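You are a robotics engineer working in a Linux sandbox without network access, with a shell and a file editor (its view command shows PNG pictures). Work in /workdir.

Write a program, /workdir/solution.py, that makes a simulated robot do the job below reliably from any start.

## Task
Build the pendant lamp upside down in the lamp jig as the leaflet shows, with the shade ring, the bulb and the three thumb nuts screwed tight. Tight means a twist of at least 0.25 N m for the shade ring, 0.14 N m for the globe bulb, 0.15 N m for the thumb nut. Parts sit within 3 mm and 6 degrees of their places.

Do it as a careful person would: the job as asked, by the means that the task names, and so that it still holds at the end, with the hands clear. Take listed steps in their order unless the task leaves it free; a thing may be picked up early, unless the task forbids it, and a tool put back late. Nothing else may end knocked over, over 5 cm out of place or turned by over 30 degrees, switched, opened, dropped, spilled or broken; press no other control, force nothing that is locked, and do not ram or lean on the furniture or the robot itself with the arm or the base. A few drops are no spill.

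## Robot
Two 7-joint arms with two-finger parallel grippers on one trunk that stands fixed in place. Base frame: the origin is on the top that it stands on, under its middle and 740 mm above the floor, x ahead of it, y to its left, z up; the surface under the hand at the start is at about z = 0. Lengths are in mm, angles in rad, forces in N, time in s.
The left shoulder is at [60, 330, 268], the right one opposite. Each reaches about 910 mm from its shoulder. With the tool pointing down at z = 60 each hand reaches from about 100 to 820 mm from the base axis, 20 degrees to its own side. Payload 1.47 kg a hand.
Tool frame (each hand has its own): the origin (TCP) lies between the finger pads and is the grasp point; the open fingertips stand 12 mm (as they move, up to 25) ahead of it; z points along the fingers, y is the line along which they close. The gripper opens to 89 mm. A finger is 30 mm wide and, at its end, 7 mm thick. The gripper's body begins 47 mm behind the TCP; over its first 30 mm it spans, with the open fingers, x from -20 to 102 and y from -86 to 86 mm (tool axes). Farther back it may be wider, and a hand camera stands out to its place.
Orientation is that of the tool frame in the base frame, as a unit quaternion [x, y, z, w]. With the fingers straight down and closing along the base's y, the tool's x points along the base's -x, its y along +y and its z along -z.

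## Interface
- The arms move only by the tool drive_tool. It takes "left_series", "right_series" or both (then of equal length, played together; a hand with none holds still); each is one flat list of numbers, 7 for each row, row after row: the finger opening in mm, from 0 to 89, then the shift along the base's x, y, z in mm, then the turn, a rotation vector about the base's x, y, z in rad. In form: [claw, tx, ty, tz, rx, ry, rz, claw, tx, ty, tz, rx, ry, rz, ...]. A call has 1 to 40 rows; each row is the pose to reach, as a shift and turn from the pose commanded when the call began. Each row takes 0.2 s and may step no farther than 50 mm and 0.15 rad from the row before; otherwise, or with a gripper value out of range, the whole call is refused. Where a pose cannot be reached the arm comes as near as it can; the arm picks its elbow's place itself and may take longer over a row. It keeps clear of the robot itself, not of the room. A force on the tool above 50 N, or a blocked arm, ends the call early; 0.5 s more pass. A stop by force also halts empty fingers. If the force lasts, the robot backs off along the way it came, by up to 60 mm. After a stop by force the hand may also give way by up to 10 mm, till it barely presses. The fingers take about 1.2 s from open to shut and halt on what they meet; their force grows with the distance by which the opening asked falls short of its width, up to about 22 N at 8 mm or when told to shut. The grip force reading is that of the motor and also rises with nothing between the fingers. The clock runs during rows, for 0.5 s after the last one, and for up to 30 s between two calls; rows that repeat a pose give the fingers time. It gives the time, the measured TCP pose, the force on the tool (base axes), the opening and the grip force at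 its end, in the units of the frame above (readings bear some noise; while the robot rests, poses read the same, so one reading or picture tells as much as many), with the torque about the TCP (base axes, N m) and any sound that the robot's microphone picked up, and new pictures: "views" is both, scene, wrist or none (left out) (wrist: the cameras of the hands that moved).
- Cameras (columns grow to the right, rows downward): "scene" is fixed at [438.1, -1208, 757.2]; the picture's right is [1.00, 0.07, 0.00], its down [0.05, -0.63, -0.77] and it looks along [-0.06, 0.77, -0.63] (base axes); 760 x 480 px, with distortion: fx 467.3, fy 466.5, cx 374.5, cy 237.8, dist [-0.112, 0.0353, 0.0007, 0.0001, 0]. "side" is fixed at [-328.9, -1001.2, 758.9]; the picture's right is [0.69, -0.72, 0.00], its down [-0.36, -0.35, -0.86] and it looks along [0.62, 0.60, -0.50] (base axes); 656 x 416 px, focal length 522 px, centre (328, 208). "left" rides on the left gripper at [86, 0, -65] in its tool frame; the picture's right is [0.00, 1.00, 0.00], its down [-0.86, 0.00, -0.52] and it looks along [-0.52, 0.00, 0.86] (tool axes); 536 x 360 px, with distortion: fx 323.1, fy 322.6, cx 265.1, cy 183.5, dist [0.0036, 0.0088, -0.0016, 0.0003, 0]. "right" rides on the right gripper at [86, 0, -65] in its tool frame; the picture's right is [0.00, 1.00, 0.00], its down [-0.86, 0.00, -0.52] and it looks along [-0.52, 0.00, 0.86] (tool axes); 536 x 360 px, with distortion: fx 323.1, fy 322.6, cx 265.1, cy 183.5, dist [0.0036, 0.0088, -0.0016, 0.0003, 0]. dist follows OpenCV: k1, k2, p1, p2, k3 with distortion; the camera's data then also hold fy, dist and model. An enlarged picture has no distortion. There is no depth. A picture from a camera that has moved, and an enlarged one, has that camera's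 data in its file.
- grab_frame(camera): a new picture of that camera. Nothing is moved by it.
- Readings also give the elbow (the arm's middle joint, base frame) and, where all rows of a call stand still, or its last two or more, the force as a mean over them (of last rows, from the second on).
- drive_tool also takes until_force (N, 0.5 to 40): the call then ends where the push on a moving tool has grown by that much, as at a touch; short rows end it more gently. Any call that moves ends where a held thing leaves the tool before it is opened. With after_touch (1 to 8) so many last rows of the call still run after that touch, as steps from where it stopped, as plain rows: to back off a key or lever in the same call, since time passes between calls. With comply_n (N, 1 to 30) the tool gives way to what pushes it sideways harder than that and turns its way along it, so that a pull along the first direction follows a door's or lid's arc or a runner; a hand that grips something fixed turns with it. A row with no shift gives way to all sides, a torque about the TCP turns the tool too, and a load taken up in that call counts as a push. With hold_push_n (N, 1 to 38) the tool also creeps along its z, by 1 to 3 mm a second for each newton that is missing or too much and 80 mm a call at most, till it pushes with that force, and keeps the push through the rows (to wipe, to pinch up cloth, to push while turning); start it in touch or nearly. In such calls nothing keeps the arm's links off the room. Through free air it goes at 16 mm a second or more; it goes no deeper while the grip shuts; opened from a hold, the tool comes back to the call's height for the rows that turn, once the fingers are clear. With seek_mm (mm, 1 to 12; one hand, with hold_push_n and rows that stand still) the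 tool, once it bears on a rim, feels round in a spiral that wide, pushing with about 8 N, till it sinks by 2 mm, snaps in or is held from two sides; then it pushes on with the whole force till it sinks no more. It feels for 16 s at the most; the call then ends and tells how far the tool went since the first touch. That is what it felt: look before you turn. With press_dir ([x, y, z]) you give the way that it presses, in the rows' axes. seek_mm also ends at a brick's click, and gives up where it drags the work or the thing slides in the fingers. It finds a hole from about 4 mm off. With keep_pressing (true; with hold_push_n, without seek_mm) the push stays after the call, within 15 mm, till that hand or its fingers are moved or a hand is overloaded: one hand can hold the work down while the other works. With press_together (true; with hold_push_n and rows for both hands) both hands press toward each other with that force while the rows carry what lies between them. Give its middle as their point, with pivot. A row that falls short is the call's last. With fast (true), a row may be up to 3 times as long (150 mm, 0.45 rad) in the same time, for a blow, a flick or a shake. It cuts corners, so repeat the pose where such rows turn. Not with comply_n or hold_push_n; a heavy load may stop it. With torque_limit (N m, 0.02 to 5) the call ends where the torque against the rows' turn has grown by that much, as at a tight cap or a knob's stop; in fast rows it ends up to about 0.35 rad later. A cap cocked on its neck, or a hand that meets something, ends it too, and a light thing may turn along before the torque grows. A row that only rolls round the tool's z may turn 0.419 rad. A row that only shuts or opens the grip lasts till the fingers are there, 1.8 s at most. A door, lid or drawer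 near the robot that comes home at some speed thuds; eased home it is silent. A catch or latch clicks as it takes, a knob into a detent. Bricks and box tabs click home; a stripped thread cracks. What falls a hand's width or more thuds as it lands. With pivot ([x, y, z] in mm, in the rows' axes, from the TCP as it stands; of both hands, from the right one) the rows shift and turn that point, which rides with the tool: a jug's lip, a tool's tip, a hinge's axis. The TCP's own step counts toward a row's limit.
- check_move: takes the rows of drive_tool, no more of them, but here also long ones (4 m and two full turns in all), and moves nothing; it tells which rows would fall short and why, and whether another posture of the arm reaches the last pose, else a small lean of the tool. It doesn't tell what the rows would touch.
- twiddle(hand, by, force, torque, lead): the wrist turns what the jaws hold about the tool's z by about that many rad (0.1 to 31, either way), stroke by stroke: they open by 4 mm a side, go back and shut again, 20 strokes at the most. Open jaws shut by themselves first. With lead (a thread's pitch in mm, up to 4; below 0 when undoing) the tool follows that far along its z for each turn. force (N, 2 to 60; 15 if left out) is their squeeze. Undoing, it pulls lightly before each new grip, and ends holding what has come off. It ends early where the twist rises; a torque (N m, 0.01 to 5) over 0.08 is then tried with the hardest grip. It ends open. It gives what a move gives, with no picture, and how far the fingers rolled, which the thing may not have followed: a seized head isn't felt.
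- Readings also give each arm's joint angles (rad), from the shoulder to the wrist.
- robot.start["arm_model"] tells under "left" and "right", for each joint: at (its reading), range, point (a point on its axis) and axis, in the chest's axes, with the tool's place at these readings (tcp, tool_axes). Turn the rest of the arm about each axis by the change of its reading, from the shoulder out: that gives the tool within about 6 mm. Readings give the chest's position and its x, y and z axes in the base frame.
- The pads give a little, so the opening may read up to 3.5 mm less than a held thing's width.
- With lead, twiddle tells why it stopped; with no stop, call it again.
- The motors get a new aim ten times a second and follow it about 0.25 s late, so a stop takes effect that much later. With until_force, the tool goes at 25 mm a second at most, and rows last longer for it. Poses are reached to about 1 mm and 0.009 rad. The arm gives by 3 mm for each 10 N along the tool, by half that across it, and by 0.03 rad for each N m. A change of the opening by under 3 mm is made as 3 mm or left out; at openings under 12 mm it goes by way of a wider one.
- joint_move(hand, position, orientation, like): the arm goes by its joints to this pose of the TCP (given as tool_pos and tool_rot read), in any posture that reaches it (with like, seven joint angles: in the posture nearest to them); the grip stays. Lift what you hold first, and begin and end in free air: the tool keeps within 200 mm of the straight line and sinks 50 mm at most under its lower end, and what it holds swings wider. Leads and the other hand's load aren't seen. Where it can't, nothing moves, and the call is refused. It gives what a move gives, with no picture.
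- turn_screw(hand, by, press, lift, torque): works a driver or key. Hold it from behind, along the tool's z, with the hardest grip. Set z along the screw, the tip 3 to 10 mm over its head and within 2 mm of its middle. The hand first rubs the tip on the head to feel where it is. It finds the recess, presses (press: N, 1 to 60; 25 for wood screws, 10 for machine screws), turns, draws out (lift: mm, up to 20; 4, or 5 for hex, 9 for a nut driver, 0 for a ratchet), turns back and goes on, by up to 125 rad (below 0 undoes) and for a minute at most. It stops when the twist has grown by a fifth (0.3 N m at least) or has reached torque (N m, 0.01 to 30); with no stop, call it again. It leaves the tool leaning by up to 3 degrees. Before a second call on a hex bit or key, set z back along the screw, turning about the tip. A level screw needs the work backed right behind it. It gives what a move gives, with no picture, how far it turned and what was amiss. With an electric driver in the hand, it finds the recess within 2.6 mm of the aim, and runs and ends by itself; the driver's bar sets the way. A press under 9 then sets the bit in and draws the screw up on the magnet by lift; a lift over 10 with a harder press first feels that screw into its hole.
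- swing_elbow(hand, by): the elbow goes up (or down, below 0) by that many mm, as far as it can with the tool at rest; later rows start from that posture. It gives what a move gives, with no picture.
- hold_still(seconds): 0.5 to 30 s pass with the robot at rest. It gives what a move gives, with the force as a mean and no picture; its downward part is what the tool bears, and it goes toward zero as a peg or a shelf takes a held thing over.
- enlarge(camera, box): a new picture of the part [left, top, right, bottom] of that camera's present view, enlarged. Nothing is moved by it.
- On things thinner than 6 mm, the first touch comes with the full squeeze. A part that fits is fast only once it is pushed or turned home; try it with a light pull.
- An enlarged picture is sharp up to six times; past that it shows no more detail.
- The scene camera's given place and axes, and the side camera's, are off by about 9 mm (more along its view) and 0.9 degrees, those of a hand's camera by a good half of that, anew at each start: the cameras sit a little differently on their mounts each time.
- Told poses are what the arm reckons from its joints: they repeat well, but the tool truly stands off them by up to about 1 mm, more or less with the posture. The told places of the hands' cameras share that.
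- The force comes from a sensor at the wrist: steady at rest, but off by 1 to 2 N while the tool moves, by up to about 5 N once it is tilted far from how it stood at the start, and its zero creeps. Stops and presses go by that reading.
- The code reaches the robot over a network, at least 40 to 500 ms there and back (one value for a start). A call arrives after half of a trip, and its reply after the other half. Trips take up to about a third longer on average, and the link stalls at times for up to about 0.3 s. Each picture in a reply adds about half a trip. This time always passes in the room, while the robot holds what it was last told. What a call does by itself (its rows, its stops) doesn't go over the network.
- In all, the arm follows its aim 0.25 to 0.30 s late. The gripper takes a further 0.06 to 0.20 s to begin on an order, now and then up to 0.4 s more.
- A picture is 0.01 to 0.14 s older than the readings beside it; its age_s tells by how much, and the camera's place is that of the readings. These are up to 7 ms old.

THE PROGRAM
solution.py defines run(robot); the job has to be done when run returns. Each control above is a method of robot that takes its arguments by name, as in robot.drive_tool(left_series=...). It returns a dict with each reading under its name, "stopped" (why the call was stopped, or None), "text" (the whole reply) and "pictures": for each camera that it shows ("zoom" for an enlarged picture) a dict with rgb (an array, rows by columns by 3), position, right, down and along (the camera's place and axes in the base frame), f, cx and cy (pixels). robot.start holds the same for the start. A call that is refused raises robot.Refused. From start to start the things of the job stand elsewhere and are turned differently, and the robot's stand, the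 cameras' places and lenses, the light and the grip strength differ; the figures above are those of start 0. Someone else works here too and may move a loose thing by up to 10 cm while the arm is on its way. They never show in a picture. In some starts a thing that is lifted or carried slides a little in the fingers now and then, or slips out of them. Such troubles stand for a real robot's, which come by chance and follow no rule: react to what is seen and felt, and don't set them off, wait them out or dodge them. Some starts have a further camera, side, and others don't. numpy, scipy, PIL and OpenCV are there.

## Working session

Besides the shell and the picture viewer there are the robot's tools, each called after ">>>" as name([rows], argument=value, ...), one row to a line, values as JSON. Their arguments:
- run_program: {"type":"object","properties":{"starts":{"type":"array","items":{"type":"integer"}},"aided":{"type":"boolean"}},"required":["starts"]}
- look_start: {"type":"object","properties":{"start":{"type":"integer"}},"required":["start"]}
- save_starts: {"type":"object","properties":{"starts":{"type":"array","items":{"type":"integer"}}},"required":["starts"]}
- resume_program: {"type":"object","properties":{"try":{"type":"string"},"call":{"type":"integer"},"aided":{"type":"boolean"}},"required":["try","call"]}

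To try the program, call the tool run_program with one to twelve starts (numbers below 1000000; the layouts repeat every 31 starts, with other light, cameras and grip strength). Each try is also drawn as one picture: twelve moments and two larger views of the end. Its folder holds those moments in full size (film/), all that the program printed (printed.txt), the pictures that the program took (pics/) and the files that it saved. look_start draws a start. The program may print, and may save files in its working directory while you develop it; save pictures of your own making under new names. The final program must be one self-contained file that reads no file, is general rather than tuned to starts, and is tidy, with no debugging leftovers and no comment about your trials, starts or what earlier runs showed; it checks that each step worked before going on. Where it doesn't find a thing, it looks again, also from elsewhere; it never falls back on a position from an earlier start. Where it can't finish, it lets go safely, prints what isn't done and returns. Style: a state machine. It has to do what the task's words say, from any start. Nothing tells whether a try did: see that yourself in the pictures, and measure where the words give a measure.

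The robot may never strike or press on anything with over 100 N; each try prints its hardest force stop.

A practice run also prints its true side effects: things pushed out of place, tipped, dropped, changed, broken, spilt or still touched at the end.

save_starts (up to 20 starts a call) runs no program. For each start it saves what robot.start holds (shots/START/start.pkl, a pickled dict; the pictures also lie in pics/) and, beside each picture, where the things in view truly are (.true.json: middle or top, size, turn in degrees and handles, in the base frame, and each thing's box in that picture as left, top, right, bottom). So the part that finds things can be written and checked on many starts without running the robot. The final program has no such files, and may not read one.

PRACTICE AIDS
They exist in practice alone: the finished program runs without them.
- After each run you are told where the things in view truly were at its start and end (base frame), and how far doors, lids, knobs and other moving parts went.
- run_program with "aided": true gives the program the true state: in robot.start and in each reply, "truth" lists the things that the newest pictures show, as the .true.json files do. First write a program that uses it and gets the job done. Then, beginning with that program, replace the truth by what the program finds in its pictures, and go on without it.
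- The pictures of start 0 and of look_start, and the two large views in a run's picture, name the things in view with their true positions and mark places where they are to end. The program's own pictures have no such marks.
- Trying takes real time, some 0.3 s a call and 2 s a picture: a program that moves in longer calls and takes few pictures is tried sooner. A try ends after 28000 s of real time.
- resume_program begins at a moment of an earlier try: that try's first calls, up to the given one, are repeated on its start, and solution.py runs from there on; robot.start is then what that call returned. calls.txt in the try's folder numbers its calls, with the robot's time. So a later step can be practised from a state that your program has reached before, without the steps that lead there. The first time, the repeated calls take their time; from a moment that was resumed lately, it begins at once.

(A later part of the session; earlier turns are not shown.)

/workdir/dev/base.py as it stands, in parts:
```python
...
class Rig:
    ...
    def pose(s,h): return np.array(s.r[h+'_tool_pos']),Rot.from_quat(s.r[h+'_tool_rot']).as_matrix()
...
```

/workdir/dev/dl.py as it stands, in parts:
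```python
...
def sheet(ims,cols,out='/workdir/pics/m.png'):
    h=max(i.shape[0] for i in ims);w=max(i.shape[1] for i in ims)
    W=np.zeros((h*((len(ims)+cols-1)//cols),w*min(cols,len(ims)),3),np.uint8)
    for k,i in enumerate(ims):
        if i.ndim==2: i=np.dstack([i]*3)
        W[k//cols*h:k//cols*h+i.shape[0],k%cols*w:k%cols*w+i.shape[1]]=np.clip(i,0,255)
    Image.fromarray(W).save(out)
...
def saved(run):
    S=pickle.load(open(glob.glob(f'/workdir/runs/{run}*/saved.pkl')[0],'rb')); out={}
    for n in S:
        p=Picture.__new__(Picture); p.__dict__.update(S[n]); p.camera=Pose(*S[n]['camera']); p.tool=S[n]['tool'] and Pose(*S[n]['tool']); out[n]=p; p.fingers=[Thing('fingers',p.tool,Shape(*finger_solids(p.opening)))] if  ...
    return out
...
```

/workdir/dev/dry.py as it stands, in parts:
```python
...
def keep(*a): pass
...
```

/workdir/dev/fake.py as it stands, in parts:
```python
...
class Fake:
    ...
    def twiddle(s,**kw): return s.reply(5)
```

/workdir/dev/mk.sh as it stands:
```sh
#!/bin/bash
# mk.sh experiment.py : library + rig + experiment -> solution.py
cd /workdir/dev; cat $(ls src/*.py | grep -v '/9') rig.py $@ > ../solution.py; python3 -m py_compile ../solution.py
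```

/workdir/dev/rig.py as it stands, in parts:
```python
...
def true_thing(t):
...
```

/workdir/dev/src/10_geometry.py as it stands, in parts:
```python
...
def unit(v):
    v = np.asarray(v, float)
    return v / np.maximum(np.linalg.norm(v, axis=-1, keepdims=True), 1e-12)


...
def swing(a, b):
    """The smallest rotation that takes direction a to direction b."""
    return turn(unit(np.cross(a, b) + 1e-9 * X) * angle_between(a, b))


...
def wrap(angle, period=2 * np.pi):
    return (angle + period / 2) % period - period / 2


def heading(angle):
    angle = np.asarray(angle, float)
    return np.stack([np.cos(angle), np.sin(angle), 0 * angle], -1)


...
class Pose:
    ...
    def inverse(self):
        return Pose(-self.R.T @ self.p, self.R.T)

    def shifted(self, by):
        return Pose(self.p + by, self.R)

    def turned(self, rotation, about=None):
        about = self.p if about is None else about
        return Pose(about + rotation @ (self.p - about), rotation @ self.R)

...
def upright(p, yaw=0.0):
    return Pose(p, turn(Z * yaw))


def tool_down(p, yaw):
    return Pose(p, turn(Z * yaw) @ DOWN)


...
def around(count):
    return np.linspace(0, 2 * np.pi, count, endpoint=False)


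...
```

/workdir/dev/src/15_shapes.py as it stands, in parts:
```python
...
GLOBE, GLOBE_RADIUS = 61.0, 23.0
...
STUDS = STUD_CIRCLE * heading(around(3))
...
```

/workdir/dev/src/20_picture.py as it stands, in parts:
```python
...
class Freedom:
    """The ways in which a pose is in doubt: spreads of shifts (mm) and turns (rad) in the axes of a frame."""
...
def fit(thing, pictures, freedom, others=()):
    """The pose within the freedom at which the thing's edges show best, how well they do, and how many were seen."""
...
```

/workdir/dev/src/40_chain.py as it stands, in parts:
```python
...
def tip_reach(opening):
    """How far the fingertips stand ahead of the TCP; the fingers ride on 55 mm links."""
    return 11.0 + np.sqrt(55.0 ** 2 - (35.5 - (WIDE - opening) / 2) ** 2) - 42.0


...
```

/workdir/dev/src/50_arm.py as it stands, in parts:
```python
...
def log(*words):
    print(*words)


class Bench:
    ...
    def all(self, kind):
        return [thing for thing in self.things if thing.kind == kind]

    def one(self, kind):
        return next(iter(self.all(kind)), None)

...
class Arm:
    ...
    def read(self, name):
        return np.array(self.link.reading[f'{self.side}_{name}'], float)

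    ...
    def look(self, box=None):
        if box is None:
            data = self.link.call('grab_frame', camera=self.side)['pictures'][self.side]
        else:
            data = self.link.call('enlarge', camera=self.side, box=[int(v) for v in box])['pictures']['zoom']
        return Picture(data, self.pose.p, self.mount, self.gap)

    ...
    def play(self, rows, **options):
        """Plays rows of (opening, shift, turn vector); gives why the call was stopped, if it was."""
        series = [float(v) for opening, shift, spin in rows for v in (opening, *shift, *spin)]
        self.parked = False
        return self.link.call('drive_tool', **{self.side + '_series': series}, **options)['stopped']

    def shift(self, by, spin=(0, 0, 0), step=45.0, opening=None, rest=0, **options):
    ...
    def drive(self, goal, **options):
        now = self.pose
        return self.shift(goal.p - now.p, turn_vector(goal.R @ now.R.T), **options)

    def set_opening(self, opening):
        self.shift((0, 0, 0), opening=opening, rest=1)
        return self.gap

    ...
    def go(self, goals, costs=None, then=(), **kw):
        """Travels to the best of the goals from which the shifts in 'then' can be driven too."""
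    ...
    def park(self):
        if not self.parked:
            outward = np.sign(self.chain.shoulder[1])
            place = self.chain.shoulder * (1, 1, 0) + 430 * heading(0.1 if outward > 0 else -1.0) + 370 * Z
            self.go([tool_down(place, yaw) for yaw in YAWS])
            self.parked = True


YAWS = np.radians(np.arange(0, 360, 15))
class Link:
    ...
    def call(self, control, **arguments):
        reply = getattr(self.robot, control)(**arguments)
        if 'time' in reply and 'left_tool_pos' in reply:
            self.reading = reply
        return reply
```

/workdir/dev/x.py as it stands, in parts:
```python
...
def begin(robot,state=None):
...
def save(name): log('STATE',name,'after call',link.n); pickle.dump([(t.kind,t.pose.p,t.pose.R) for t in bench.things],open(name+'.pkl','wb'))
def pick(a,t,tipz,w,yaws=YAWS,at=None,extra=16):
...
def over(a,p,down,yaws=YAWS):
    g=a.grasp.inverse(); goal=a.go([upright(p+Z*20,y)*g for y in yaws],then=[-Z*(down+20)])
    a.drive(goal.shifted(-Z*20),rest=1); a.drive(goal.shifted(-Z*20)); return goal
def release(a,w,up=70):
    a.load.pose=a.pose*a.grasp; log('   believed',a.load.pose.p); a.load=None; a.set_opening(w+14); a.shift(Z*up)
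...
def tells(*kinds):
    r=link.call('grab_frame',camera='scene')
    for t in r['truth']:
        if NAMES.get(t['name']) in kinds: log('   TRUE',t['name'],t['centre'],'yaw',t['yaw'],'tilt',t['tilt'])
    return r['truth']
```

View /workdir/pics/m.png

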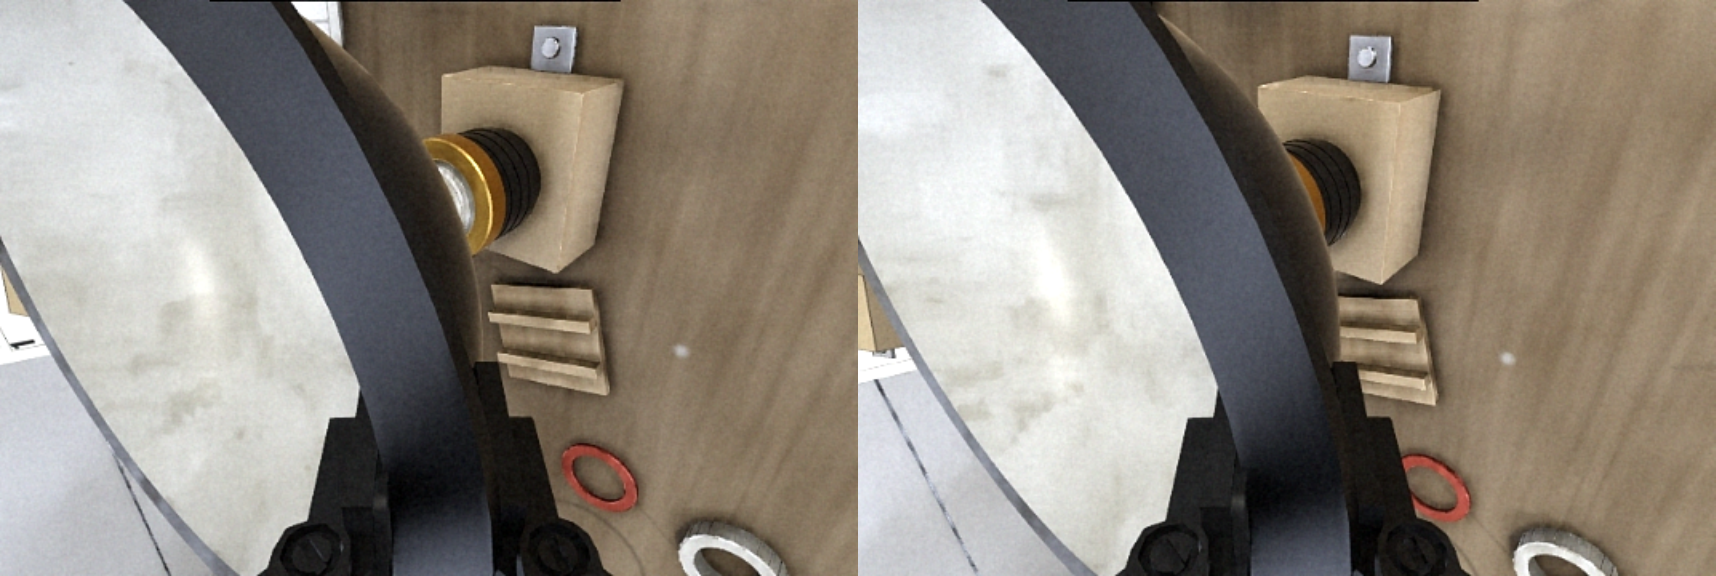

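```bash
cd /workdir; cat > dev/e10.py <<'E'
ST='/workdir/runs/016_start0/stack.pkl'
def run(robot):
    begin(robot,ST); L.opening=0
    for k in range(4):
        L.shift(-Z*1.0,rest=2)
    tells('shade','socket')
    for rad in(1.5,3):
        L.play([(0,rad*heading(a)*min(1,a/1.5),(0,0,0)) for a in np.linspace(0.8,2*np.pi+1.5,10)]+[(0,(0,0,0),(0,0,0))]*3)
        tells('shade','socket')
    for k in range(8):
        L.shift(-Z*2.5,rest=2)
    tells('shade','socket')
E
dev/mk.sh x.py e10.py
```

```text
(no output)
```

>>> resume_program(try="023_start0", call=129, aided=true)

```text
start 0: the program ran to its end; ended at 209 s after 18 calls; force stops 0; side effects: pd shade is still touched; picture: runs/024_start0/film.png
truly, at the start (base frame, mm): lamp socket middle [387.0, -407.0, 51.0], turned -43.0 degrees; neck sleeve middle [492.0, -92.0, 16.0], turned -145.0 degrees; brass collar middle [132.0, -182.0, 6.0], turned -63.0 degrees; dome shade middle [530.0, 261.0, 47.0], turned -130.0 degrees; heat washer middle [384.0, -11.0, 17.0], turned -72.0 degrees; wire guard middle [572.0, -631.0, 34.0], turned 39.0 degrees; shade ring middle [241.0, 95.0, 7.0], turned -123.0 degrees; globe bulb middle [311.0, -187.0, 20.0], turned 36.0 degrees; thumb nut middle [345.0, -131.0, 8.0], turned 23.0 degrees; thumb nut middle [319.0, -385.0, 8.0], turned 21.0 degrees; thumb nut middle [483.0, -176.0, 8.0], turned 51.0 degrees; socket block middle [485.0, -310.0, 19.0], turned -90.0 degrees; washer rest middle [384.0, -11.0, 8.0], turned -72.0 degrees; lamp leaflet middle [663.0, -188.0, 133.0], turned -87.0 degrees
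truly, at the end (base frame, mm): lamp socket middle [405.0, -129.0, 66.0], turned -91.0 degrees; neck sleeve middle [405.0, -129.0, 67.0], turned -149.0 degrees; brass collar middle [406.0, -130.0, 89.0], turned -42.0 degrees; dome shade middle [405.0, -130.0, 142.0], turned 149.0 degrees; wire guard middle [572.0, -631.0, 34.0], turned 39.0 degrees; shade ring middle [241.0, 95.0, 7.0], turned -123.0 degrees; globe bulb middle [412.0, -453.0, 20.0], turned 36.0 degrees; thumb nut middle [301.0, -570.0, 8.0], turned 23.0 degrees; thumb nut middle [319.0, -385.0, 8.0], turned 21.0 degrees; thumb nut middle [231.0, -530.0, 8.0], turned 53.0 degrees; washer rest middle [384.0, -12.0, 8.0], turned -72.0 degrees; socket block middle [485.0, -310.0, 19.0], turned -90.0 degrees; lamp leaflet middle [663.0, -188.0, 133.0], turned -87.0 degrees
```

```bash
cd /workdir; cat runs/024_start0/log.txt | cut -c1-200
```

```text
  #1 188.7 drive l p[305.3,-128.9,183.2] F[-1.0,0.6,-2.7] M[-0.08,0.23,-0.05] g16.3/22.2  
  #2 189.9 drive l p[304.6,-129.2,182.4] F[-0.7,0.4,-2.3] M[-0.05,0.28,-0.03] g16.3/21.5  
  #3 191.1 drive l p[304.4,-129.0,181.5] F[-0.5,0.5,-2.7] M[-0.06,0.25,-0.04] g16.3/21.9  
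  #4 192.3 drive l p[304.6,-128.9,180.3] F[-0.4,0.8,-2.5] M[-0.1,0.28,-0.06] g16.3/22.5  
   TRUE lamp socket [405.0, -129.0, 66.0] yaw -91.0 tilt 0
   TRUE dome shade [405.0, -130.0, 158.0] yaw 149.0 tilt 0
  #6 195.6 drive l p[304.6,-128.9,180.5] F[-0.5,0.7,-2.9] M[-0.08,0.25,-0.05] g16.3/21.8  
   TRUE lamp socket [405.0, -129.0, 66.0] yaw -91.0 tilt 0
   TRUE dome shade [405.0, -129.0, 158.0] yaw 149.0 tilt 0
  #8 198.9 drive l p[305.3,-129.2,180.8] F[-0.6,0.7,-2.5] M[-0.09,0.26,-0.06] g16.3/21.5  
   TRUE lamp socket [405.0, -129.0, 66.0] yaw -91.0 tilt 0
   TRUE dome shade [406.0, -130.0, 158.0] yaw 149.0 tilt 0
  #10 200.2 drive l p[305.4,-128.9,178.6] F[-0.8,0.4,-2.6] M[-0.05,0.24,-0.03] g16.3/22.1  
  #11 201.5 drive l p[305.5,-129.2,175.5] F[-0.8,0.6,-2.4] M[-0.07,0.25,-0.04] g16.3/22.1  
  #12 202.7 drive l p[304.4,-129.2,173.3] F[-0.6,0.6,-2.4] M[-0.07,0.27,-0.04] g16.3/21.6  
  #13 203.9 drive l p[304.6,-129.1,170.3] F[-0.7,0.6,-2.5] M[-0.08,0.26,-0.05] g16.3/22.1  
  #14 205.1 drive l p[304.7,-129.1,168.3] F[-0.8,0.6,-2.3] M[-0.08,0.26,-0.04] g16.3/22.1  
  #15 206.3 drive l p[304.7,-129.3,165.1] F[-0.7,0.7,-2.5] M[-0.09,0.25,-0.05] g16.3/22.1  
  #16 207.6 drive l p[304.8,-129.4,164.2] F[-0.8,0.5,-0.8] M[-0.15,0.07,-0.09] g16.3/21.9  
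  #17 208.8 drive l p[304.3,-129.6,163.6] F[-1.5,1.1,3.2] M[-0.06,-0.06,0.01] g15.9/21.8  
   TRUE lamp socket [405.0, -129.0, 66.0] yaw -91.0 tilt 0
   TRUE dome shade [405.0, -130.0, 142.0] yaw 149.0 tilt 1
```

```bash
cd /workdir
cat > dev/e11.py <<'E'
ST='/workdir/runs/016_start0/stack.pkl'
def run(robot):
    begin(robot,ST); sh=bench.one('shade'); R.parked=True; b=bench.one('bulb'); b.pose=b.pose.shifted(np.array([412,-453,0])-b.middle*(1,1,0))
    L.set_opening(44); sh.pose=upright(J+Z*95,np.radians(239)); L.shift(-60*L.pose.axis,step=20); tells('shade','socket'); save('shade_on')
    L.set_opening(66); pick(L,bench.one('washer'),0.8,56,extra=10)
    over(L,J+Z*123,26); keep('washer_over',L.look()); L.shift(-Z*29,step=3,until_force=4); release(L,52,110); keep('washer_on',L.look())
    pick(L,bench.one('ring'),3,56); over(L,J+Z*123,26); L.shift(-Z*25,step=2,until_force=4); tells('washer','ring','shade')
    for k in range(3):
        r=link.call('twiddle',hand='left',by=30,force=20,torque=0.38,lead=3)
        if r['stopped'] or 'twist' in r['text']: break
    L.load.pose=upright(J+Z*101); L.load=None; L.shift(Z*110); keep('ring_on',L.look()); tells('ring','shade','washer'); save('ring_on')
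    ax=b.pose.axis; yw=np.arctan2(ax[1],ax[0]); R.set_opening(42); pick(R,b,3,26,[yw],at=b.pose((0,0,9))); keep('bulb_held',R.look())
    b.pose=R.pose*R.grasp; H=np.array([330,0,340]); zr=np.array([0,-np.sin(.96),-np.cos(.96)])
    gv=tool_down((0,0,0),np.pi/2); gv=gv.turned(swing((gv*R.grasp).axis,-zr)); gv=gv.shifted(H-(gv*R.grasp)((0,0,GLOBE)))
    R.go([gv]); b.pose=R.pose*R.grasp; c=b.pose((0,0,GLOBE)); zr=-b.pose.axis; xr=unit(np.cross(zr,X)); xr*=-np.sign(xr[2])
    rv=Pose(c-zr*(tip_reach(46)-12),np.c_[xr,np.cross(zr,xr),zr]); L.set_opening(66); L.go([rv.shifted(-zr*90)]); keep('bulb_meet',L.look()); tells('bulb'); log('believed',b.middle)
    L.drive(rv,step=15,until_force=4); L.set_opening(37); R.set_opening(50); L.load=b; R.load=None; L.grasp=L.pose.inverse()*b.pose
    R.shift(-50*R.pose.axis); R.park(); over(L,J+Z*140,50); keep('bulb_over',L.look()); tells('bulb'); save('bulb_over')
    L.shift(-Z*50,step=3,until_force=4); tells('bulb')
    for k in range(3):
        r=link.call('twiddle',hand='left',by=30,force=15,torque=0.21,lead=3); tells('bulb')
        if r['stopped'] or 'twist' in r['text']: break
    b.pose=L.pose*L.grasp; L.load=None; L.shift(Z*100); keep('bulb_on',L.look()); L.park(); tells('shade'); save('bulb_on')
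E
dev/mk.sh x.py e11.py; tail -1 runs/024_start0/calls.txt
```

```text
147 208.8 s grab_frame
```

>>> resume_program(try="024_start0", call=147, aided=true)

```text
start 0: the program ran to its end; ended at 475 s after 72 calls; force stops 0; side effects: none; picture: runs/025_start0/film.png
truly, at the start (base frame, mm): lamp socket middle [387.0, -407.0, 51.0], turned -43.0 degrees; neck sleeve middle [492.0, -92.0, 16.0], turned -145.0 degrees; brass collar middle [132.0, -182.0, 6.0], turned -63.0 degrees; dome shade middle [530.0, 261.0, 47.0], turned -130.0 degrees; heat washer middle [384.0, -11.0, 17.0], turned -72.0 degrees; wire guard middle [572.0, -631.0, 34.0], turned 39.0 degrees; shade ring middle [241.0, 95.0, 7.0], turned -123.0 degrees; globe bulb middle [311.0, -187.0, 20.0], turned 36.0 degrees; thumb nut middle [345.0, -131.0, 8.0], turned 23.0 degrees; thumb nut middle [319.0, -385.0, 8.0], turned 21.0 degrees; thumb nut middle [483.0, -176.0, 8.0], turned 51.0 degrees; socket block middle [485.0, -310.0, 19.0], turned -90.0 degrees; washer rest middle [384.0, -11.0, 8.0], turned -72.0 degrees; lamp leaflet middle [663.0, -188.0, 133.0], turned -87.0 degrees
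truly, at the end (base frame, mm): lamp socket middle [405.0, -129.0, 66.0], turned -91.0 degrees; neck sleeve middle [406.0, -129.0, 67.0], turned -149.0 degrees; brass collar middle [406.0, -130.0, 89.0], turned -42.0 degrees; dome shade middle [406.0, -130.0, 142.0], turned 149.0 degrees; heat washer middle [405.0, -130.0, 100.0], turned -85.0 degrees; wire guard middle [572.0, -631.0, 34.0], turned 39.0 degrees; shade ring middle [405.0, -129.0, 109.0], turned -131.0 degrees; globe bulb middle [405.0, -129.0, 137.0], turned -48.0 degrees; thumb nut middle [301.0, -570.0, 8.0], turned 23.0 degrees; thumb nut middle [319.0, -385.0, 8.0], turned 21.0 degrees; thumb nut middle [231.0, -530.0, 8.0], turned 53.0 degrees
```

```bash
cd /workdir; cat runs/025_start0/log.txt | cut -c1-230 | grep -v 'joint' | grep -E 'TRUE|twid|until|STATE|PICK|believed'; tail -1 runs/025_start0/calls.txt
```

```text
   TRUE lamp socket [405.0, -129.0, 66.0] yaw -91.0 tilt 0
   TRUE dome shade [406.0, -130.0, 142.0] yaw 149.0 tilt 0
STATE shade_on after call 3
PICK washer
  #18 234.9 drive l p[405.4,-130.2,120.5] F[-0.7,0.6,1.2] M[-0.08,-0.1,0.03] g54.4/21.1 {'until_force': 4} stopped in row 10 (left hand): the force on the tool changed by as much as was asked; the commanded pose now lies on the ro
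   believed [ 405.48 -129.81   98.1 ]
PICK ring
  #33 255.1 drive l p[404.9,-130.1,133.4] F[-0.6,0.5,0.4] M[-0.07,-0.09,0.04] g54.8/21.2 {'until_force': 4} stopped in row 9 (left hand): the force on the tool changed by as much as was asked; the commanded pose now lies on the ro
   TRUE dome shade [405.0, -129.0, 142.0] yaw 149.0 tilt 0
   TRUE heat washer [406.0, -130.0, 100.0] yaw -92.0 tilt 0
   TRUE shade ring [405.0, -129.0, 117.0] yaw -120.0 tilt 0
  #35 329.5 twidd l p[404.1,-129.9,127.8] F[-0.4,0.0,-0.1] M[0.0,-0.04,0.03] g68.5/0.2 {'by': 30, 'force': 20, 'torque': 0.38, 'lead': 3} fingers rolled: 18.291 / strokes: 8 / stopped: the twist at the wrist rose to the torque ask
   TRUE dome shade [405.0, -130.0, 142.0] yaw 150.0 tilt 0
   TRUE heat washer [404.0, -130.0, 100.0] yaw -84.0 tilt 0
   TRUE shade ring [405.0, -130.0, 109.0] yaw -131.0 tilt 0
STATE ring_on after call 38
PICK bulb
   TRUE globe bulb [331.0, -13.0, 329.0] yaw -90.0 tilt 55
believed [329.34 -13.68 330.37]
  #53 362.0 drive l p[328.5,8.6,344.6] F[-1.0,0.0,-0.2] M[-0.02,-0.08,0.16] g66.2/0.1 {'until_force': 4} 
   TRUE globe bulb [408.0, -128.0, 183.0] yaw -150.0 tilt 2
STATE bulb_over after call 62
  #63 377.3 drive l p[405.0,-129.5,178.9] F[-2.5,-0.2,-0.4] M[0.07,0.03,0.02] g45.9/21.9 {'until_force': 4} stopped in row 13 (left hand): the force on the tool changed by as much as was asked; the commanded pose now lies on the r
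   TRUE globe bulb [406.0, -129.0, 151.0] yaw -150.0 tilt 1
  #65 444.9 twidd l p[404.8,-128.9,171.0] F[-1.0,0.1,-0.1] M[-0.01,-0.14,0.03] g67.7/0.1 {'by': 30, 'force': 15, 'torque': 0.21, 'lead': 3} fingers rolled: 20.42 / strokes: 7
   TRUE globe bulb [405.0, -129.0, 139.0] yaw 120.0 tilt 0
  #67 471.2 twidd l p[404.1,-129.0,169.7] F[-1.1,-0.3,-0.2] M[0.06,-0.16,0.03] g67.3/0.0 {'by': 30, 'force': 15, 'torque': 0.21, 'lead': 3} fingers rolled: 2.409 / strokes: 3 / stopped: the twist at the wrist rose to the torque as
   TRUE globe bulb [405.0, -129.0, 137.0] yaw -48.0 tilt 0
   TRUE dome shade [406.0, -130.0, 142.0] yaw 149.0 tilt 0
STATE bulb_on after call 72
219 475.2 s grab_frame
```

```bash
cd /workdir; cat > dev/e12.py <<'E'
ST='/workdir/runs/025_start0/bulb_on.pkl'
def run(robot):
    begin(robot,ST); sh=bench.one('shade'); L.parked=True; gd=bench.one('guard')
    gd.pose=true_thing(dict(name='wire guard',centre=[572,-631,34.],size=[212,221,70],yaw=39,tilt=0)).pose; gd.pose.p[2]=0
    R.set_opening(44)
    R.go([tool_down(J+np.array([-40,0,330]),y) for y in YAWS[:1]]); p=R.look(); keep('lamp',p)
    sh.pose,q,n=fit(sh,[p],Freedom(sh.pose,(2,2,.5),(.01,.01,.05))); log('SHADE',sh.pose.p,np.degrees(sh.pose.yaw),sh.pose.axis,q,n)
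    R.go([tool_down(gd.pose.p+Z*190,y) for y in YAWS]); p=R.look(); keep('guard',p)
    gd.pose,q,n=fit(gd,[p],Freedom(gd.pose,(4,4,.5),(.0,.0,.06))); log('GUARD',gd.pose.p,np.degrees(gd.pose.yaw),gd.pose.axis,q,n)
    pick(R,gd,56,24,extra=20); tells('guard')
    g=R.grasp.inverse(); goal=R.go([sh.pose*upright((0,0,120),a)*g for a in around(3)]); k=np.argmin([abs(wrap((R.pose*R.grasp).yaw-sh.pose.yaw-a)) for a in around(3)]); a=around(3)[k]
    for h in (104,98):
        p=R.look(); keep(f'guard{h}',p); gd.pose=p.tool*R.grasp
        gd.pose,q,n=fit(gd,[p],Freedom(p.tool,(1.5,1.5,1),(.03,.03,.03))); R.grasp=p.tool.inverse()*gd.pose; log('HELD',gd.pose.p,np.degrees(gd.pose.yaw),gd.pose.axis,q,n)
        sh.pose,q,n=fit(sh,[p],Freedom(sh.pose,(2,2,.5),(.01,.01,.03)),[gd]); log('SHADE',sh.pose.p,np.degrees(sh.pose.yaw),sh.pose.axis,q,n); tells('guard','shade')
        goal=sh.pose*upright((0,0,h),a)*R.grasp.inverse(); R.drive(goal,step=10,rest=2); R.drive(goal,rest=1)
    save('guard_over')
    R.shift(-Z*21,step=2,until_force=4); tells('guard','shade'); keep('guard_down',R.look())
    if (R.pose*R.grasp).p[2]>179: return
    release(R,24,70); keep('guard_on',R.look()); tells('guard','shade'); save('guard_on')
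    for nut,stud in zip(bench.all('nut'),sh.pose(STUDS)):
        pick(R,nut,3,22); over(R,stud+Z*100,20); keep('nut_over',R.look()); R.shift(-Z*20,step=2,until_force=3); tells('nut','shade'); keep('nut_down',R.look())
        for k in range(3):
            r=link.call('twiddle',hand='right',by=30,force=15,torque=0.22,lead=2); tells('nut','shade')
            if r['stopped'] or 'twist' in r['text']: break
        nut.pose=R.pose*R.grasp; R.load=None; R.shift(Z*80); keep('nut_on',R.look()); save('nut_on'); break
E
dev/mk.sh x.py e12.py
```

```text
(no output)
```

>>> resume_program(try="025_start0", call=219, aided=true)

```text
start 0: the program ran to its end; ended at 673 s after 48 calls; force stops 0; side effects: none; picture: runs/026_start0/film.png
truly, at the start (base frame, mm): lamp socket middle [387.0, -407.0, 51.0], turned -43.0 degrees; neck sleeve middle [492.0, -92.0, 16.0], turned -145.0 degrees; brass collar middle [132.0, -182.0, 6.0], turned -63.0 degrees; dome shade middle [530.0, 261.0, 47.0], turned -130.0 degrees; heat washer middle [384.0, -11.0, 17.0], turned -72.0 degrees; wire guard middle [572.0, -631.0, 34.0], turned 39.0 degrees; shade ring middle [241.0, 95.0, 7.0], turned -123.0 degrees; globe bulb middle [311.0, -187.0, 20.0], turned 36.0 degrees; thumb nut middle [345.0, -131.0, 8.0], turned 23.0 degrees; thumb nut middle [319.0, -385.0, 8.0], turned 21.0 degrees; thumb nut middle [483.0, -176.0, 8.0], turned 51.0 degrees; socket block middle [485.0, -310.0, 19.0], turned -90.0 degrees; washer rest middle [384.0, -11.0, 8.0], turned -72.0 degrees; lamp leaflet middle [663.0, -188.0, 133.0], turned -87.0 degrees
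truly, at the end (base frame, mm): lamp socket middle [405.0, -129.0, 66.0], turned -92.0 degrees; neck sleeve middle [405.0, -129.0, 67.0], turned -148.0 degrees; dome shade middle [405.0, -127.0, 142.0], turned 148.0 degrees; heat washer middle [407.0, -84.0, 107.0], turned -77.0 degrees; wire guard middle [401.0, -116.0, 209.0], turned 29.0 degrees; shade ring middle [405.0, -129.0, 111.0], turned 112.0 degrees; globe bulb middle [405.0, -129.0, 137.0], turned -60.0 degrees; thumb nut middle [348.0, -220.0, 189.0], turned 67.0 degrees; thumb nut middle [319.0, -385.0, 8.0], turned 21.0 degrees; thumb nut middle [231.0, -530.0, 8.0], turned 53.0 degrees; socket block middle [485.0, -310.0, 19.0], turned -90.0 degrees; washer rest middle [384.0, -12.0, 8.0], turned -72.0 degrees; lamp leaflet middle [666.0, -185.0, 133.0], turned -86.0 degrees
```

```bash
cd /workdir; cat runs/026_start0/log.txt | cut -c1-230 | grep -v 'joint' ; tail -1 runs/026_start0/calls.txt
```

```text
  #1 463.5 drive r p[291.9,-690.9,370.5] F[0.5,0.0,0.1] M[-0.02,0.08,0.0] g44.4/0.0  
SHADE [ 405.56 -127.04   95.28] -120.56111611549909 [-0.    0.03  1.  ] 0.575613260269165 380
GUARD [ 579.31 -637.9     1.64] 128.60725846656024 [0. 0. 1.] 0.519961953163147 730
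PICK guard
  #7 476.2 drive r p[579.0,-637.1,89.5] F[0.7,0.0,0.2] M[-0.01,0.11,0.0] g44.4/0.0  
  #8 477.2 drive r p[579.6,-638.8,81.1] F[0.0,0.6,0.2] M[-0.1,0.0,0.0] g44.4/0.1  
  #9 479.4 drive r p[579.5,-638.9,80.9] F[0.4,0.4,0.1] M[-0.1,0.1,0.01] g23.7/21.5  
  #10 481.1 drive r p[579.6,-638.7,140.7] F[0.1,0.0,-1.0] M[-0.02,0.03,0.0] g23.7/21.2  
   TRUE wire guard [573.0, -631.0, 94.0] yaw 39.0 tilt 0
  #12 483.5 drive r p[580.2,-638.4,289.2] F[0.3,0.3,-0.9] M[-0.05,0.06,0.0] g23.7/21.0  
HELD [ 406.36 -127.21  215.41] 118.29901607713677 [-0.01  0.09  1.  ] 0.5078963041305542 565
SHADE [ 405.69 -127.72   95.29] -120.58229020142353 [0.   0.03 1.  ] 0.5015643239021301 257
   TRUE dome shade [405.0, -126.0, 143.0] yaw 149.0 tilt 2
   TRUE wire guard [401.0, -117.0, 247.0] yaw 28.0 tilt 5
  #16 488.8 drive r p[406.0,-125.2,278.6] F[0.2,0.0,-0.8] M[0.0,0.03,0.0] g23.7/21.6  
  #17 489.8 drive r p[406.1,-125.1,278.2] F[0.4,0.0,-1.2] M[-0.02,0.07,0.0] g23.7/21.3  
HELD [ 405.8  -124.45  199.24] 119.54988164334846 [0.01 0.03 1.  ] 0.5174571871757507 566
SHADE [ 405.83 -128.01   95.39] -120.94148429144026 [0.   0.04 1.  ] 0.47101709246635437 243
   TRUE dome shade [405.0, -126.0, 143.0] yaw 149.0 tilt 2
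   TRUE wire guard [401.0, -116.0, 232.0] yaw 29.0 tilt 2
  #20 491.7 drive r p[405.4,-125.4,272.1] F[0.3,-0.2,-0.9] M[0.03,0.05,0.0] g23.7/21.5  
  #21 492.7 drive r p[405.5,-124.1,272.4] F[0.2,-0.1,-1.1] M[0.0,0.04,0.0] g23.7/21.4  
STATE guard_over after call 21
  #22 495.5 drive r p[406.0,-123.8,255.9] F[-0.1,0.3,0.7] M[-0.1,0.05,0.01] g23.7/21.8 {'until_force': 4} stopped in row 11 (right hand): the force on the tool changed by as much as was asked; the commanded pose now lies on the ro
   TRUE dome shade [405.0, -126.0, 143.0] yaw 149.0 tilt 2
   TRUE wire guard [401.0, -115.0, 209.0] yaw 29.0 tilt 2
   believed [ 406.42 -123.82  176.94]
  #25 497.2 drive r p[406.0,-123.8,255.9] F[0.1,0.5,0.4] M[-0.07,0.02,0.0] g38.1/0.0  
  #26 498.3 drive r p[405.5,-124.2,326.4] F[0.0,-0.2,0.0] M[0.02,0.02,0.0] g38.1/0.0  
   TRUE dome shade [405.0, -126.0, 143.0] yaw 149.0 tilt 2
   TRUE wire guard [401.0, -115.0, 209.0] yaw 29.0 tilt 2
STATE guard_on after call 28
PICK nut
  #30 502.1 drive r p[300.8,-569.9,37.4] F[-0.1,1.0,0.3] M[-0.14,0.01,-0.01] g38.1/0.2  
  #31 503.1 drive r p[301.4,-570.7,26.7] F[0.3,0.4,0.2] M[-0.06,0.06,0.0] g38.1/0.0  
  #32 505.3 drive r p[301.4,-570.7,27.4] F[0.1,0.1,0.2] M[-0.02,0.04,0.0] g21.5/21.8  
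  #33 506.9 drive r p[301.6,-571.0,87.1] F[0.4,-0.1,0.1] M[0.01,0.07,0.0] g21.5/21.5  
  #35 510.3 drive r p[350.0,-221.7,227.2] F[0.5,0.0,0.1] M[-0.01,0.08,0.0] g21.5/21.5  
  #36 511.9 drive r p[349.5,-220.6,225.7] F[0.2,0.1,0.0] M[-0.02,0.04,-0.01] g21.5/21.5  
  #38 514.1 drive r p[349.7,-220.8,214.5] F[0.4,0.0,0.4] M[-0.06,0.02,-0.02] g21.1/20.7 {'until_force': 3} stopped in row 7 (right hand): the force on the tool changed by as much as was asked; the commanded pose now lies on the ro
   TRUE dome shade [405.0, -127.0, 143.0] yaw 150.0 tilt 2
   TRUE thumb nut [350.0, -221.0, 196.0] yaw 93.0 tilt 2
   TRUE thumb nut [319.0, -385.0, 8.0] yaw 21.0 tilt 0
   TRUE thumb nut [231.0, -530.0, 8.0] yaw 53.0 tilt 0
  #41 577.6 twidd r p[349.2,-220.7,209.5] F[0.4,0.2,0.6] M[-0.04,0.06,0.0] g32.6/0.0 {'by': 30, 'force': 15, 'torque': 0.22, 'lead': 2} fingers rolled: 20.246 / strokes: 7
   TRUE dome shade [405.0, -127.0, 142.0] yaw 150.0 tilt 1
   TRUE thumb nut [350.0, -221.0, 191.0] yaw 24.0 tilt 1
   TRUE thumb nut [319.0, -385.0, 8.0] yaw 21.0 tilt 0
   TRUE thumb nut [231.0, -530.0, 8.0] yaw 53.0 tilt 0
  #43 638.0 twidd r p[349.0,-219.5,207.8] F[0.1,-0.1,0.8] M[0.0,0.02,-0.01] g31.4/0.0 {'by': 30, 'force': 15, 'torque': 0.22, 'lead': 2} fingers rolled: 13.614 / strokes: 7
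   TRUE dome shade [405.0, -127.0, 142.0] yaw 149.0 tilt 1
   TRUE thumb nut [349.0, -221.0, 189.0] yaw -43.0 tilt 1
   TRUE thumb nut [319.0, -385.0, 8.0] yaw 21.0 tilt 0
   TRUE thumb nut [231.0, -530.0, 8.0] yaw 53.0 tilt 0
  #45 672.1 twidd r p[347.5,-219.4,207.3] F[0.3,-0.2,0.2] M[0.02,0.04,0.0] g31.4/0.1 {'by': 30, 'force': 15, 'torque': 0.22, 'lead': 2} fingers rolled: 4.485 / strokes: 4 / stopped: the twist at the wrist rose to the torque asked 
   TRUE dome shade [405.0, -127.0, 142.0] yaw 148.0 tilt 1
   TRUE thumb nut [348.0, -220.0, 189.0] yaw 67.0 tilt 1
   TRUE thumb nut [319.0, -385.0, 8.0] yaw 21.0 tilt 0
   TRUE thumb nut [231.0, -530.0, 8.0] yaw 53.0 tilt 0
  #47 673.2 drive r p[347.7,-219.5,286.8] F[0.3,0.1,0.3] M[-0.02,0.04,0.0] g12.6/0.1  
STATE nut_on after call 48
267 673.3 s grab_frame
```

```bash
cd /workdir; python3 - <<'E'
exec(open('dev/dl.py').read())
S=saved('026'); print(list(S))
ims=[np.clip(S[k].rgb*1.4,0,255).astype(np.uint8)[::-1,::-1] for k in S]
sheet(ims,3)
E
grep -c . runs/026_start0/calls.txt; head -c 600 runs/026_start0/printed.txt
```

```text
['lamp', 'guard', 'guard104', 'guard98', 'guard_down', 'guard_on', 'nut_over', 'nut_down', 'nut_on']
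267
```

View /workdir/pics/m.png

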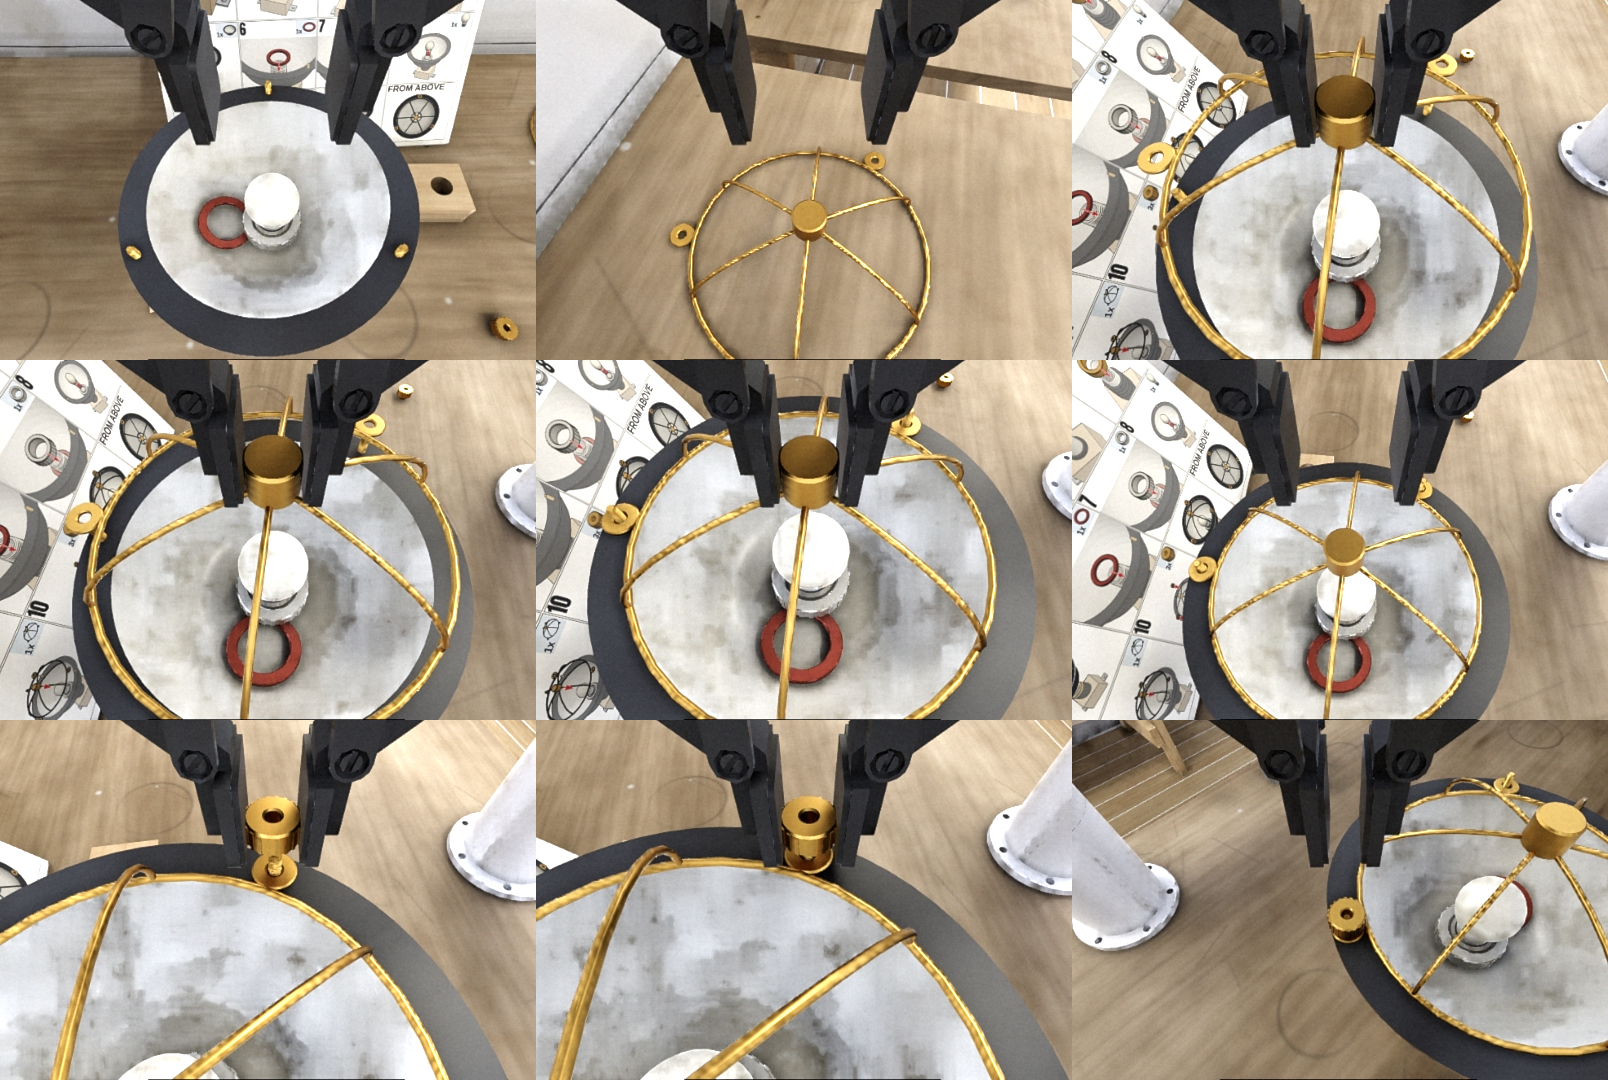

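```bash
cd /workdir
python3 - <<'E'
exec(open('dev/dl.py').read())
ims=[]
for s in range(0,32):
    for h in ('right',):
        ims.append(cv2.resize(np.array(Image.open(f'shots/{s}/pics/000_{h}.png').convert('RGB'))[::-1,::-1],None,fx=.5,fy=.5,interpolation=cv2.INTER_AREA))
sheet(ims,6)
E
```

```text
(no output)
```

View /workdir/pics/m.png

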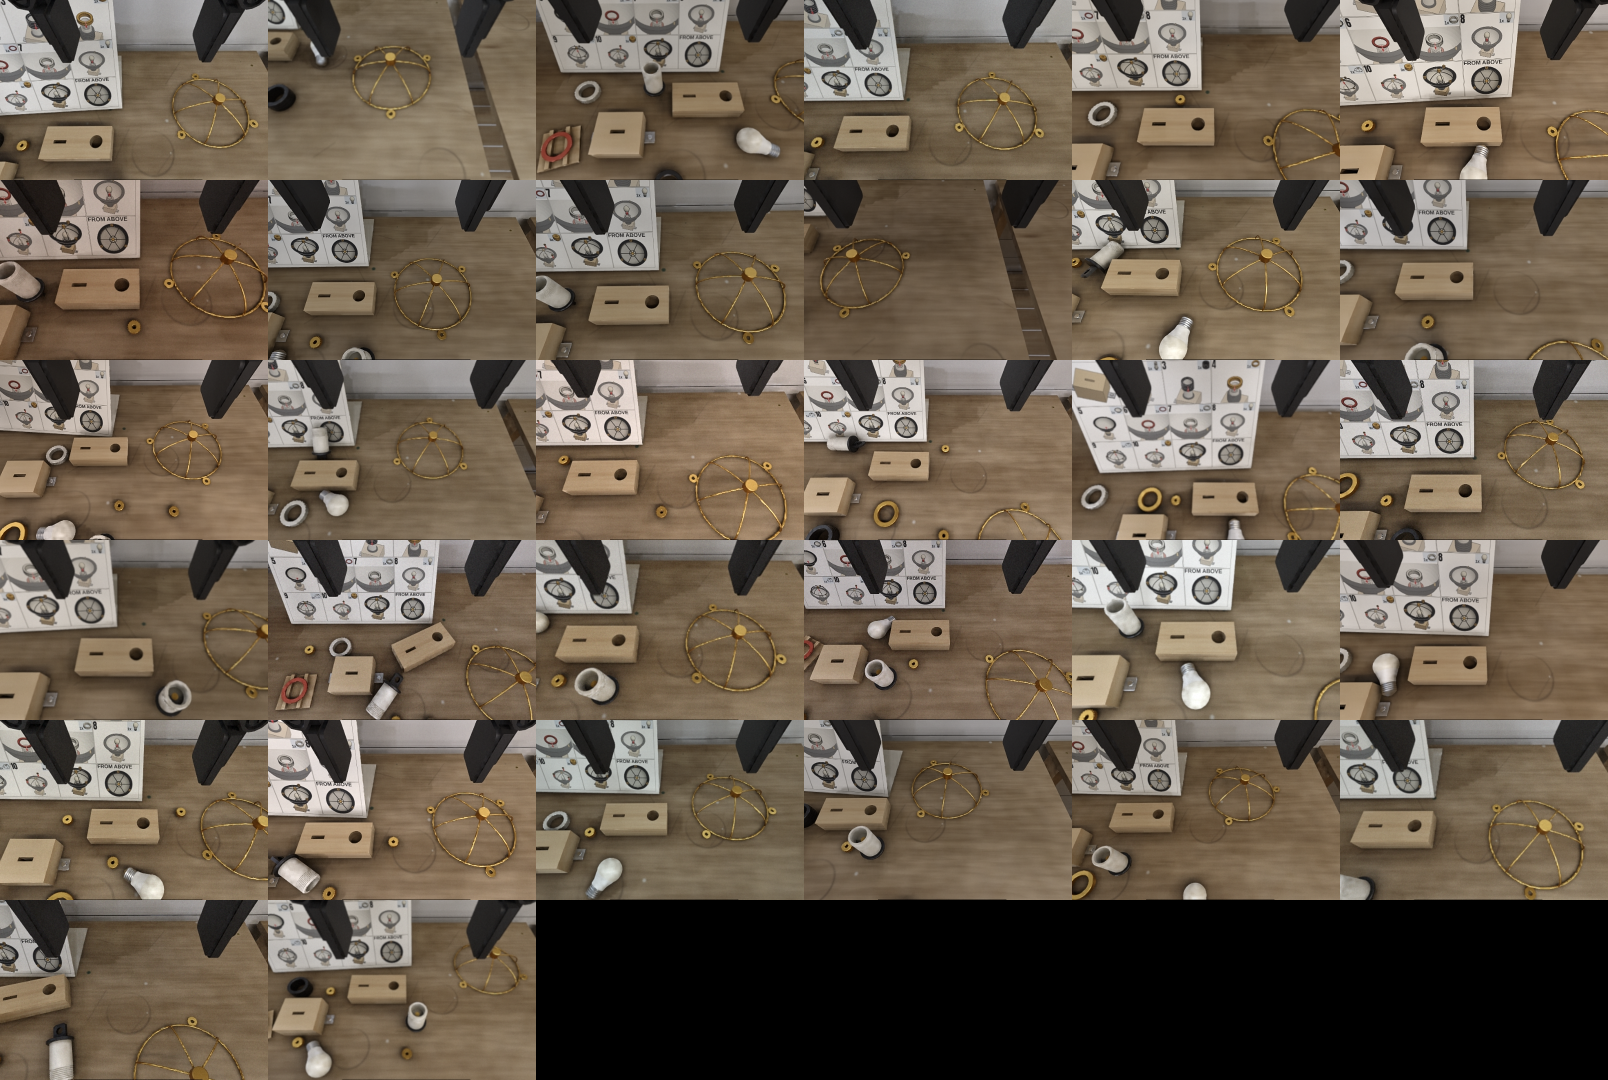

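```bash
cd /workdir; for r in 023 024 025 026; do stat -c '%y %n' runs/${r}_start0/solution.py runs/${r}_start0/film.png | cut -c12-19,36-; done; stat -c '%y %n' dev/e8.py dev/e10.py dev/e11.py dev/e12.py| cut -c12-19,36-; cat dev/e3.py; python3 - <<'E'
import pickle
for s in (0,1,2,4,9,16,26):
    st=pickle.load(open(f'shots/{s}/start.pkl','rb')); print(s,st['left_tool_pos'],st['right_tool_pos'],st['chest position'],st['chest axes'][0], [round(x) for x in st['pictures']['scene']['position']])
E
grep -A16 -E '^(start )?(4|26|16)\b' lay.txt | cut -c1-110 | head -60
```

```text
12:28:44 runs/023_start0/solution.py
00:00:00 runs/023_start0/film.png
12:33:50 runs/024_start0/solution.py
00:00:00 runs/024_start0/film.png
12:41:55 runs/025_start0/solution.py
00:00:00 runs/025_start0/film.png
13:04:19 runs/026_start0/solution.py
00:00:00 runs/026_start0/film.png
12:28:12 dev/e8.py
12:33:32 dev/e10.py
12:41:41 dev/e11.py
13:03:42 dev/e12.py
def run(robot):
    g=Rig(robot); T=g.truth; st=robot.start
    ch={h:Chain(st['arm_model'][h],np.array(st['chest position']),np.array(st['chest axes'])) for h in('left','right')}
    log=[]
    def snap(h,tag,box=None,cam=None):
        cam=cam or h
        r=robot.grab_frame(camera=cam) if box is None else robot.enlarge(camera=cam,box=box)
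        log.append((h,tag,r['pictures'][cam if box is None else 'zoom'],dict((k,v) for k,v in g.r.items() if k not in('pictures',))))
    ly=T['lamp leaflet'][0]['centre'][1]
    g.go('right',[330,-480,330],DOWN)
    for h,sg in (('left',1),('right',-1)):
        p=np.array([450,ly+sg*100,300])
        g.go(h,p,Rz(sg*0.5)@DOWN); g.show(h)
        q0=np.array(g.r[h+'_joint angles'])
        for d in (-0.7,0,0.6,1.2,1.8):
            q=q0.copy(); q[6]+=sg*d
            P,R,_,_=ch[h].forward(q)
            g.jm(h,P[0],R[0],like=[float(x) for x in q]); g.show(h,str(q)); snap(h,'spin')
        g.go(h,p,Rz(sg*0.3)@DOWN)
        for dp,rv in (([0,-sg*140,0],[0,0,0]),([-90,-sg*80,-70],[0,0,0]),([40,-sg*100,0],[0,0.3,0]),([-70,-sg*100,-20],[0,-0.4,0]),([0,-sg*60,0],[-sg*0.35,0,0])):
            g.go(h,p+dp,Rv(rv)@Rz(sg*0.2)@DOWN); snap(h,'move')
        g.go(h,[330,sg*400,330],DOWN)
    pickle.dump((log,robot.start),open('log.pkl','wb'))
0 [461.6, 30.3, 354.6] [488.8, -440.7, 328.2] [-0.0, 0.0, 267.9] [1.0, 0.0004, 0.0] [438, -1208, 757]
1 [390.6, 29.6, 299.7] [246.9, -683.9, 265.5] [0.1, -0.1, 268.3] [1.0, 0.0, 0.0] [335, -266, 1304]
2 [366.4, 138.9, 326.6] [400.2, -231.7, 294.1] [-0.0, -0.2, 268.1] [1.0, 0.0004, 0.0] [528, -1174, 1190]
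4 [382.3, 514.3, 331.9] [461.9, 25.1, 307.7] [-0.2, -0.0, 268.1] [1.0, 0.0, 0.0] [741, 707, 1084]
9 [461.9, 28.3, 354.4] [263.7, -674.6, 296.3] [0.0, 0.1, 268.1] [1.0, 0.0, 0.0] [610, -821, 807]
16 [461.8, 31.0, 309.0] [372.6, -274.9, 353.4] [-0.1, 0.1, 268.0] [1.0, 0.0004, 0.0] [301, -1076, 707]
26 [366.1, 389.2, 312.1] [387.9, 49.0, 302.9] [-0.1, -0.1, 268.0] [1.0, 0.0004, 0.0] [-160, -332, 932]
```

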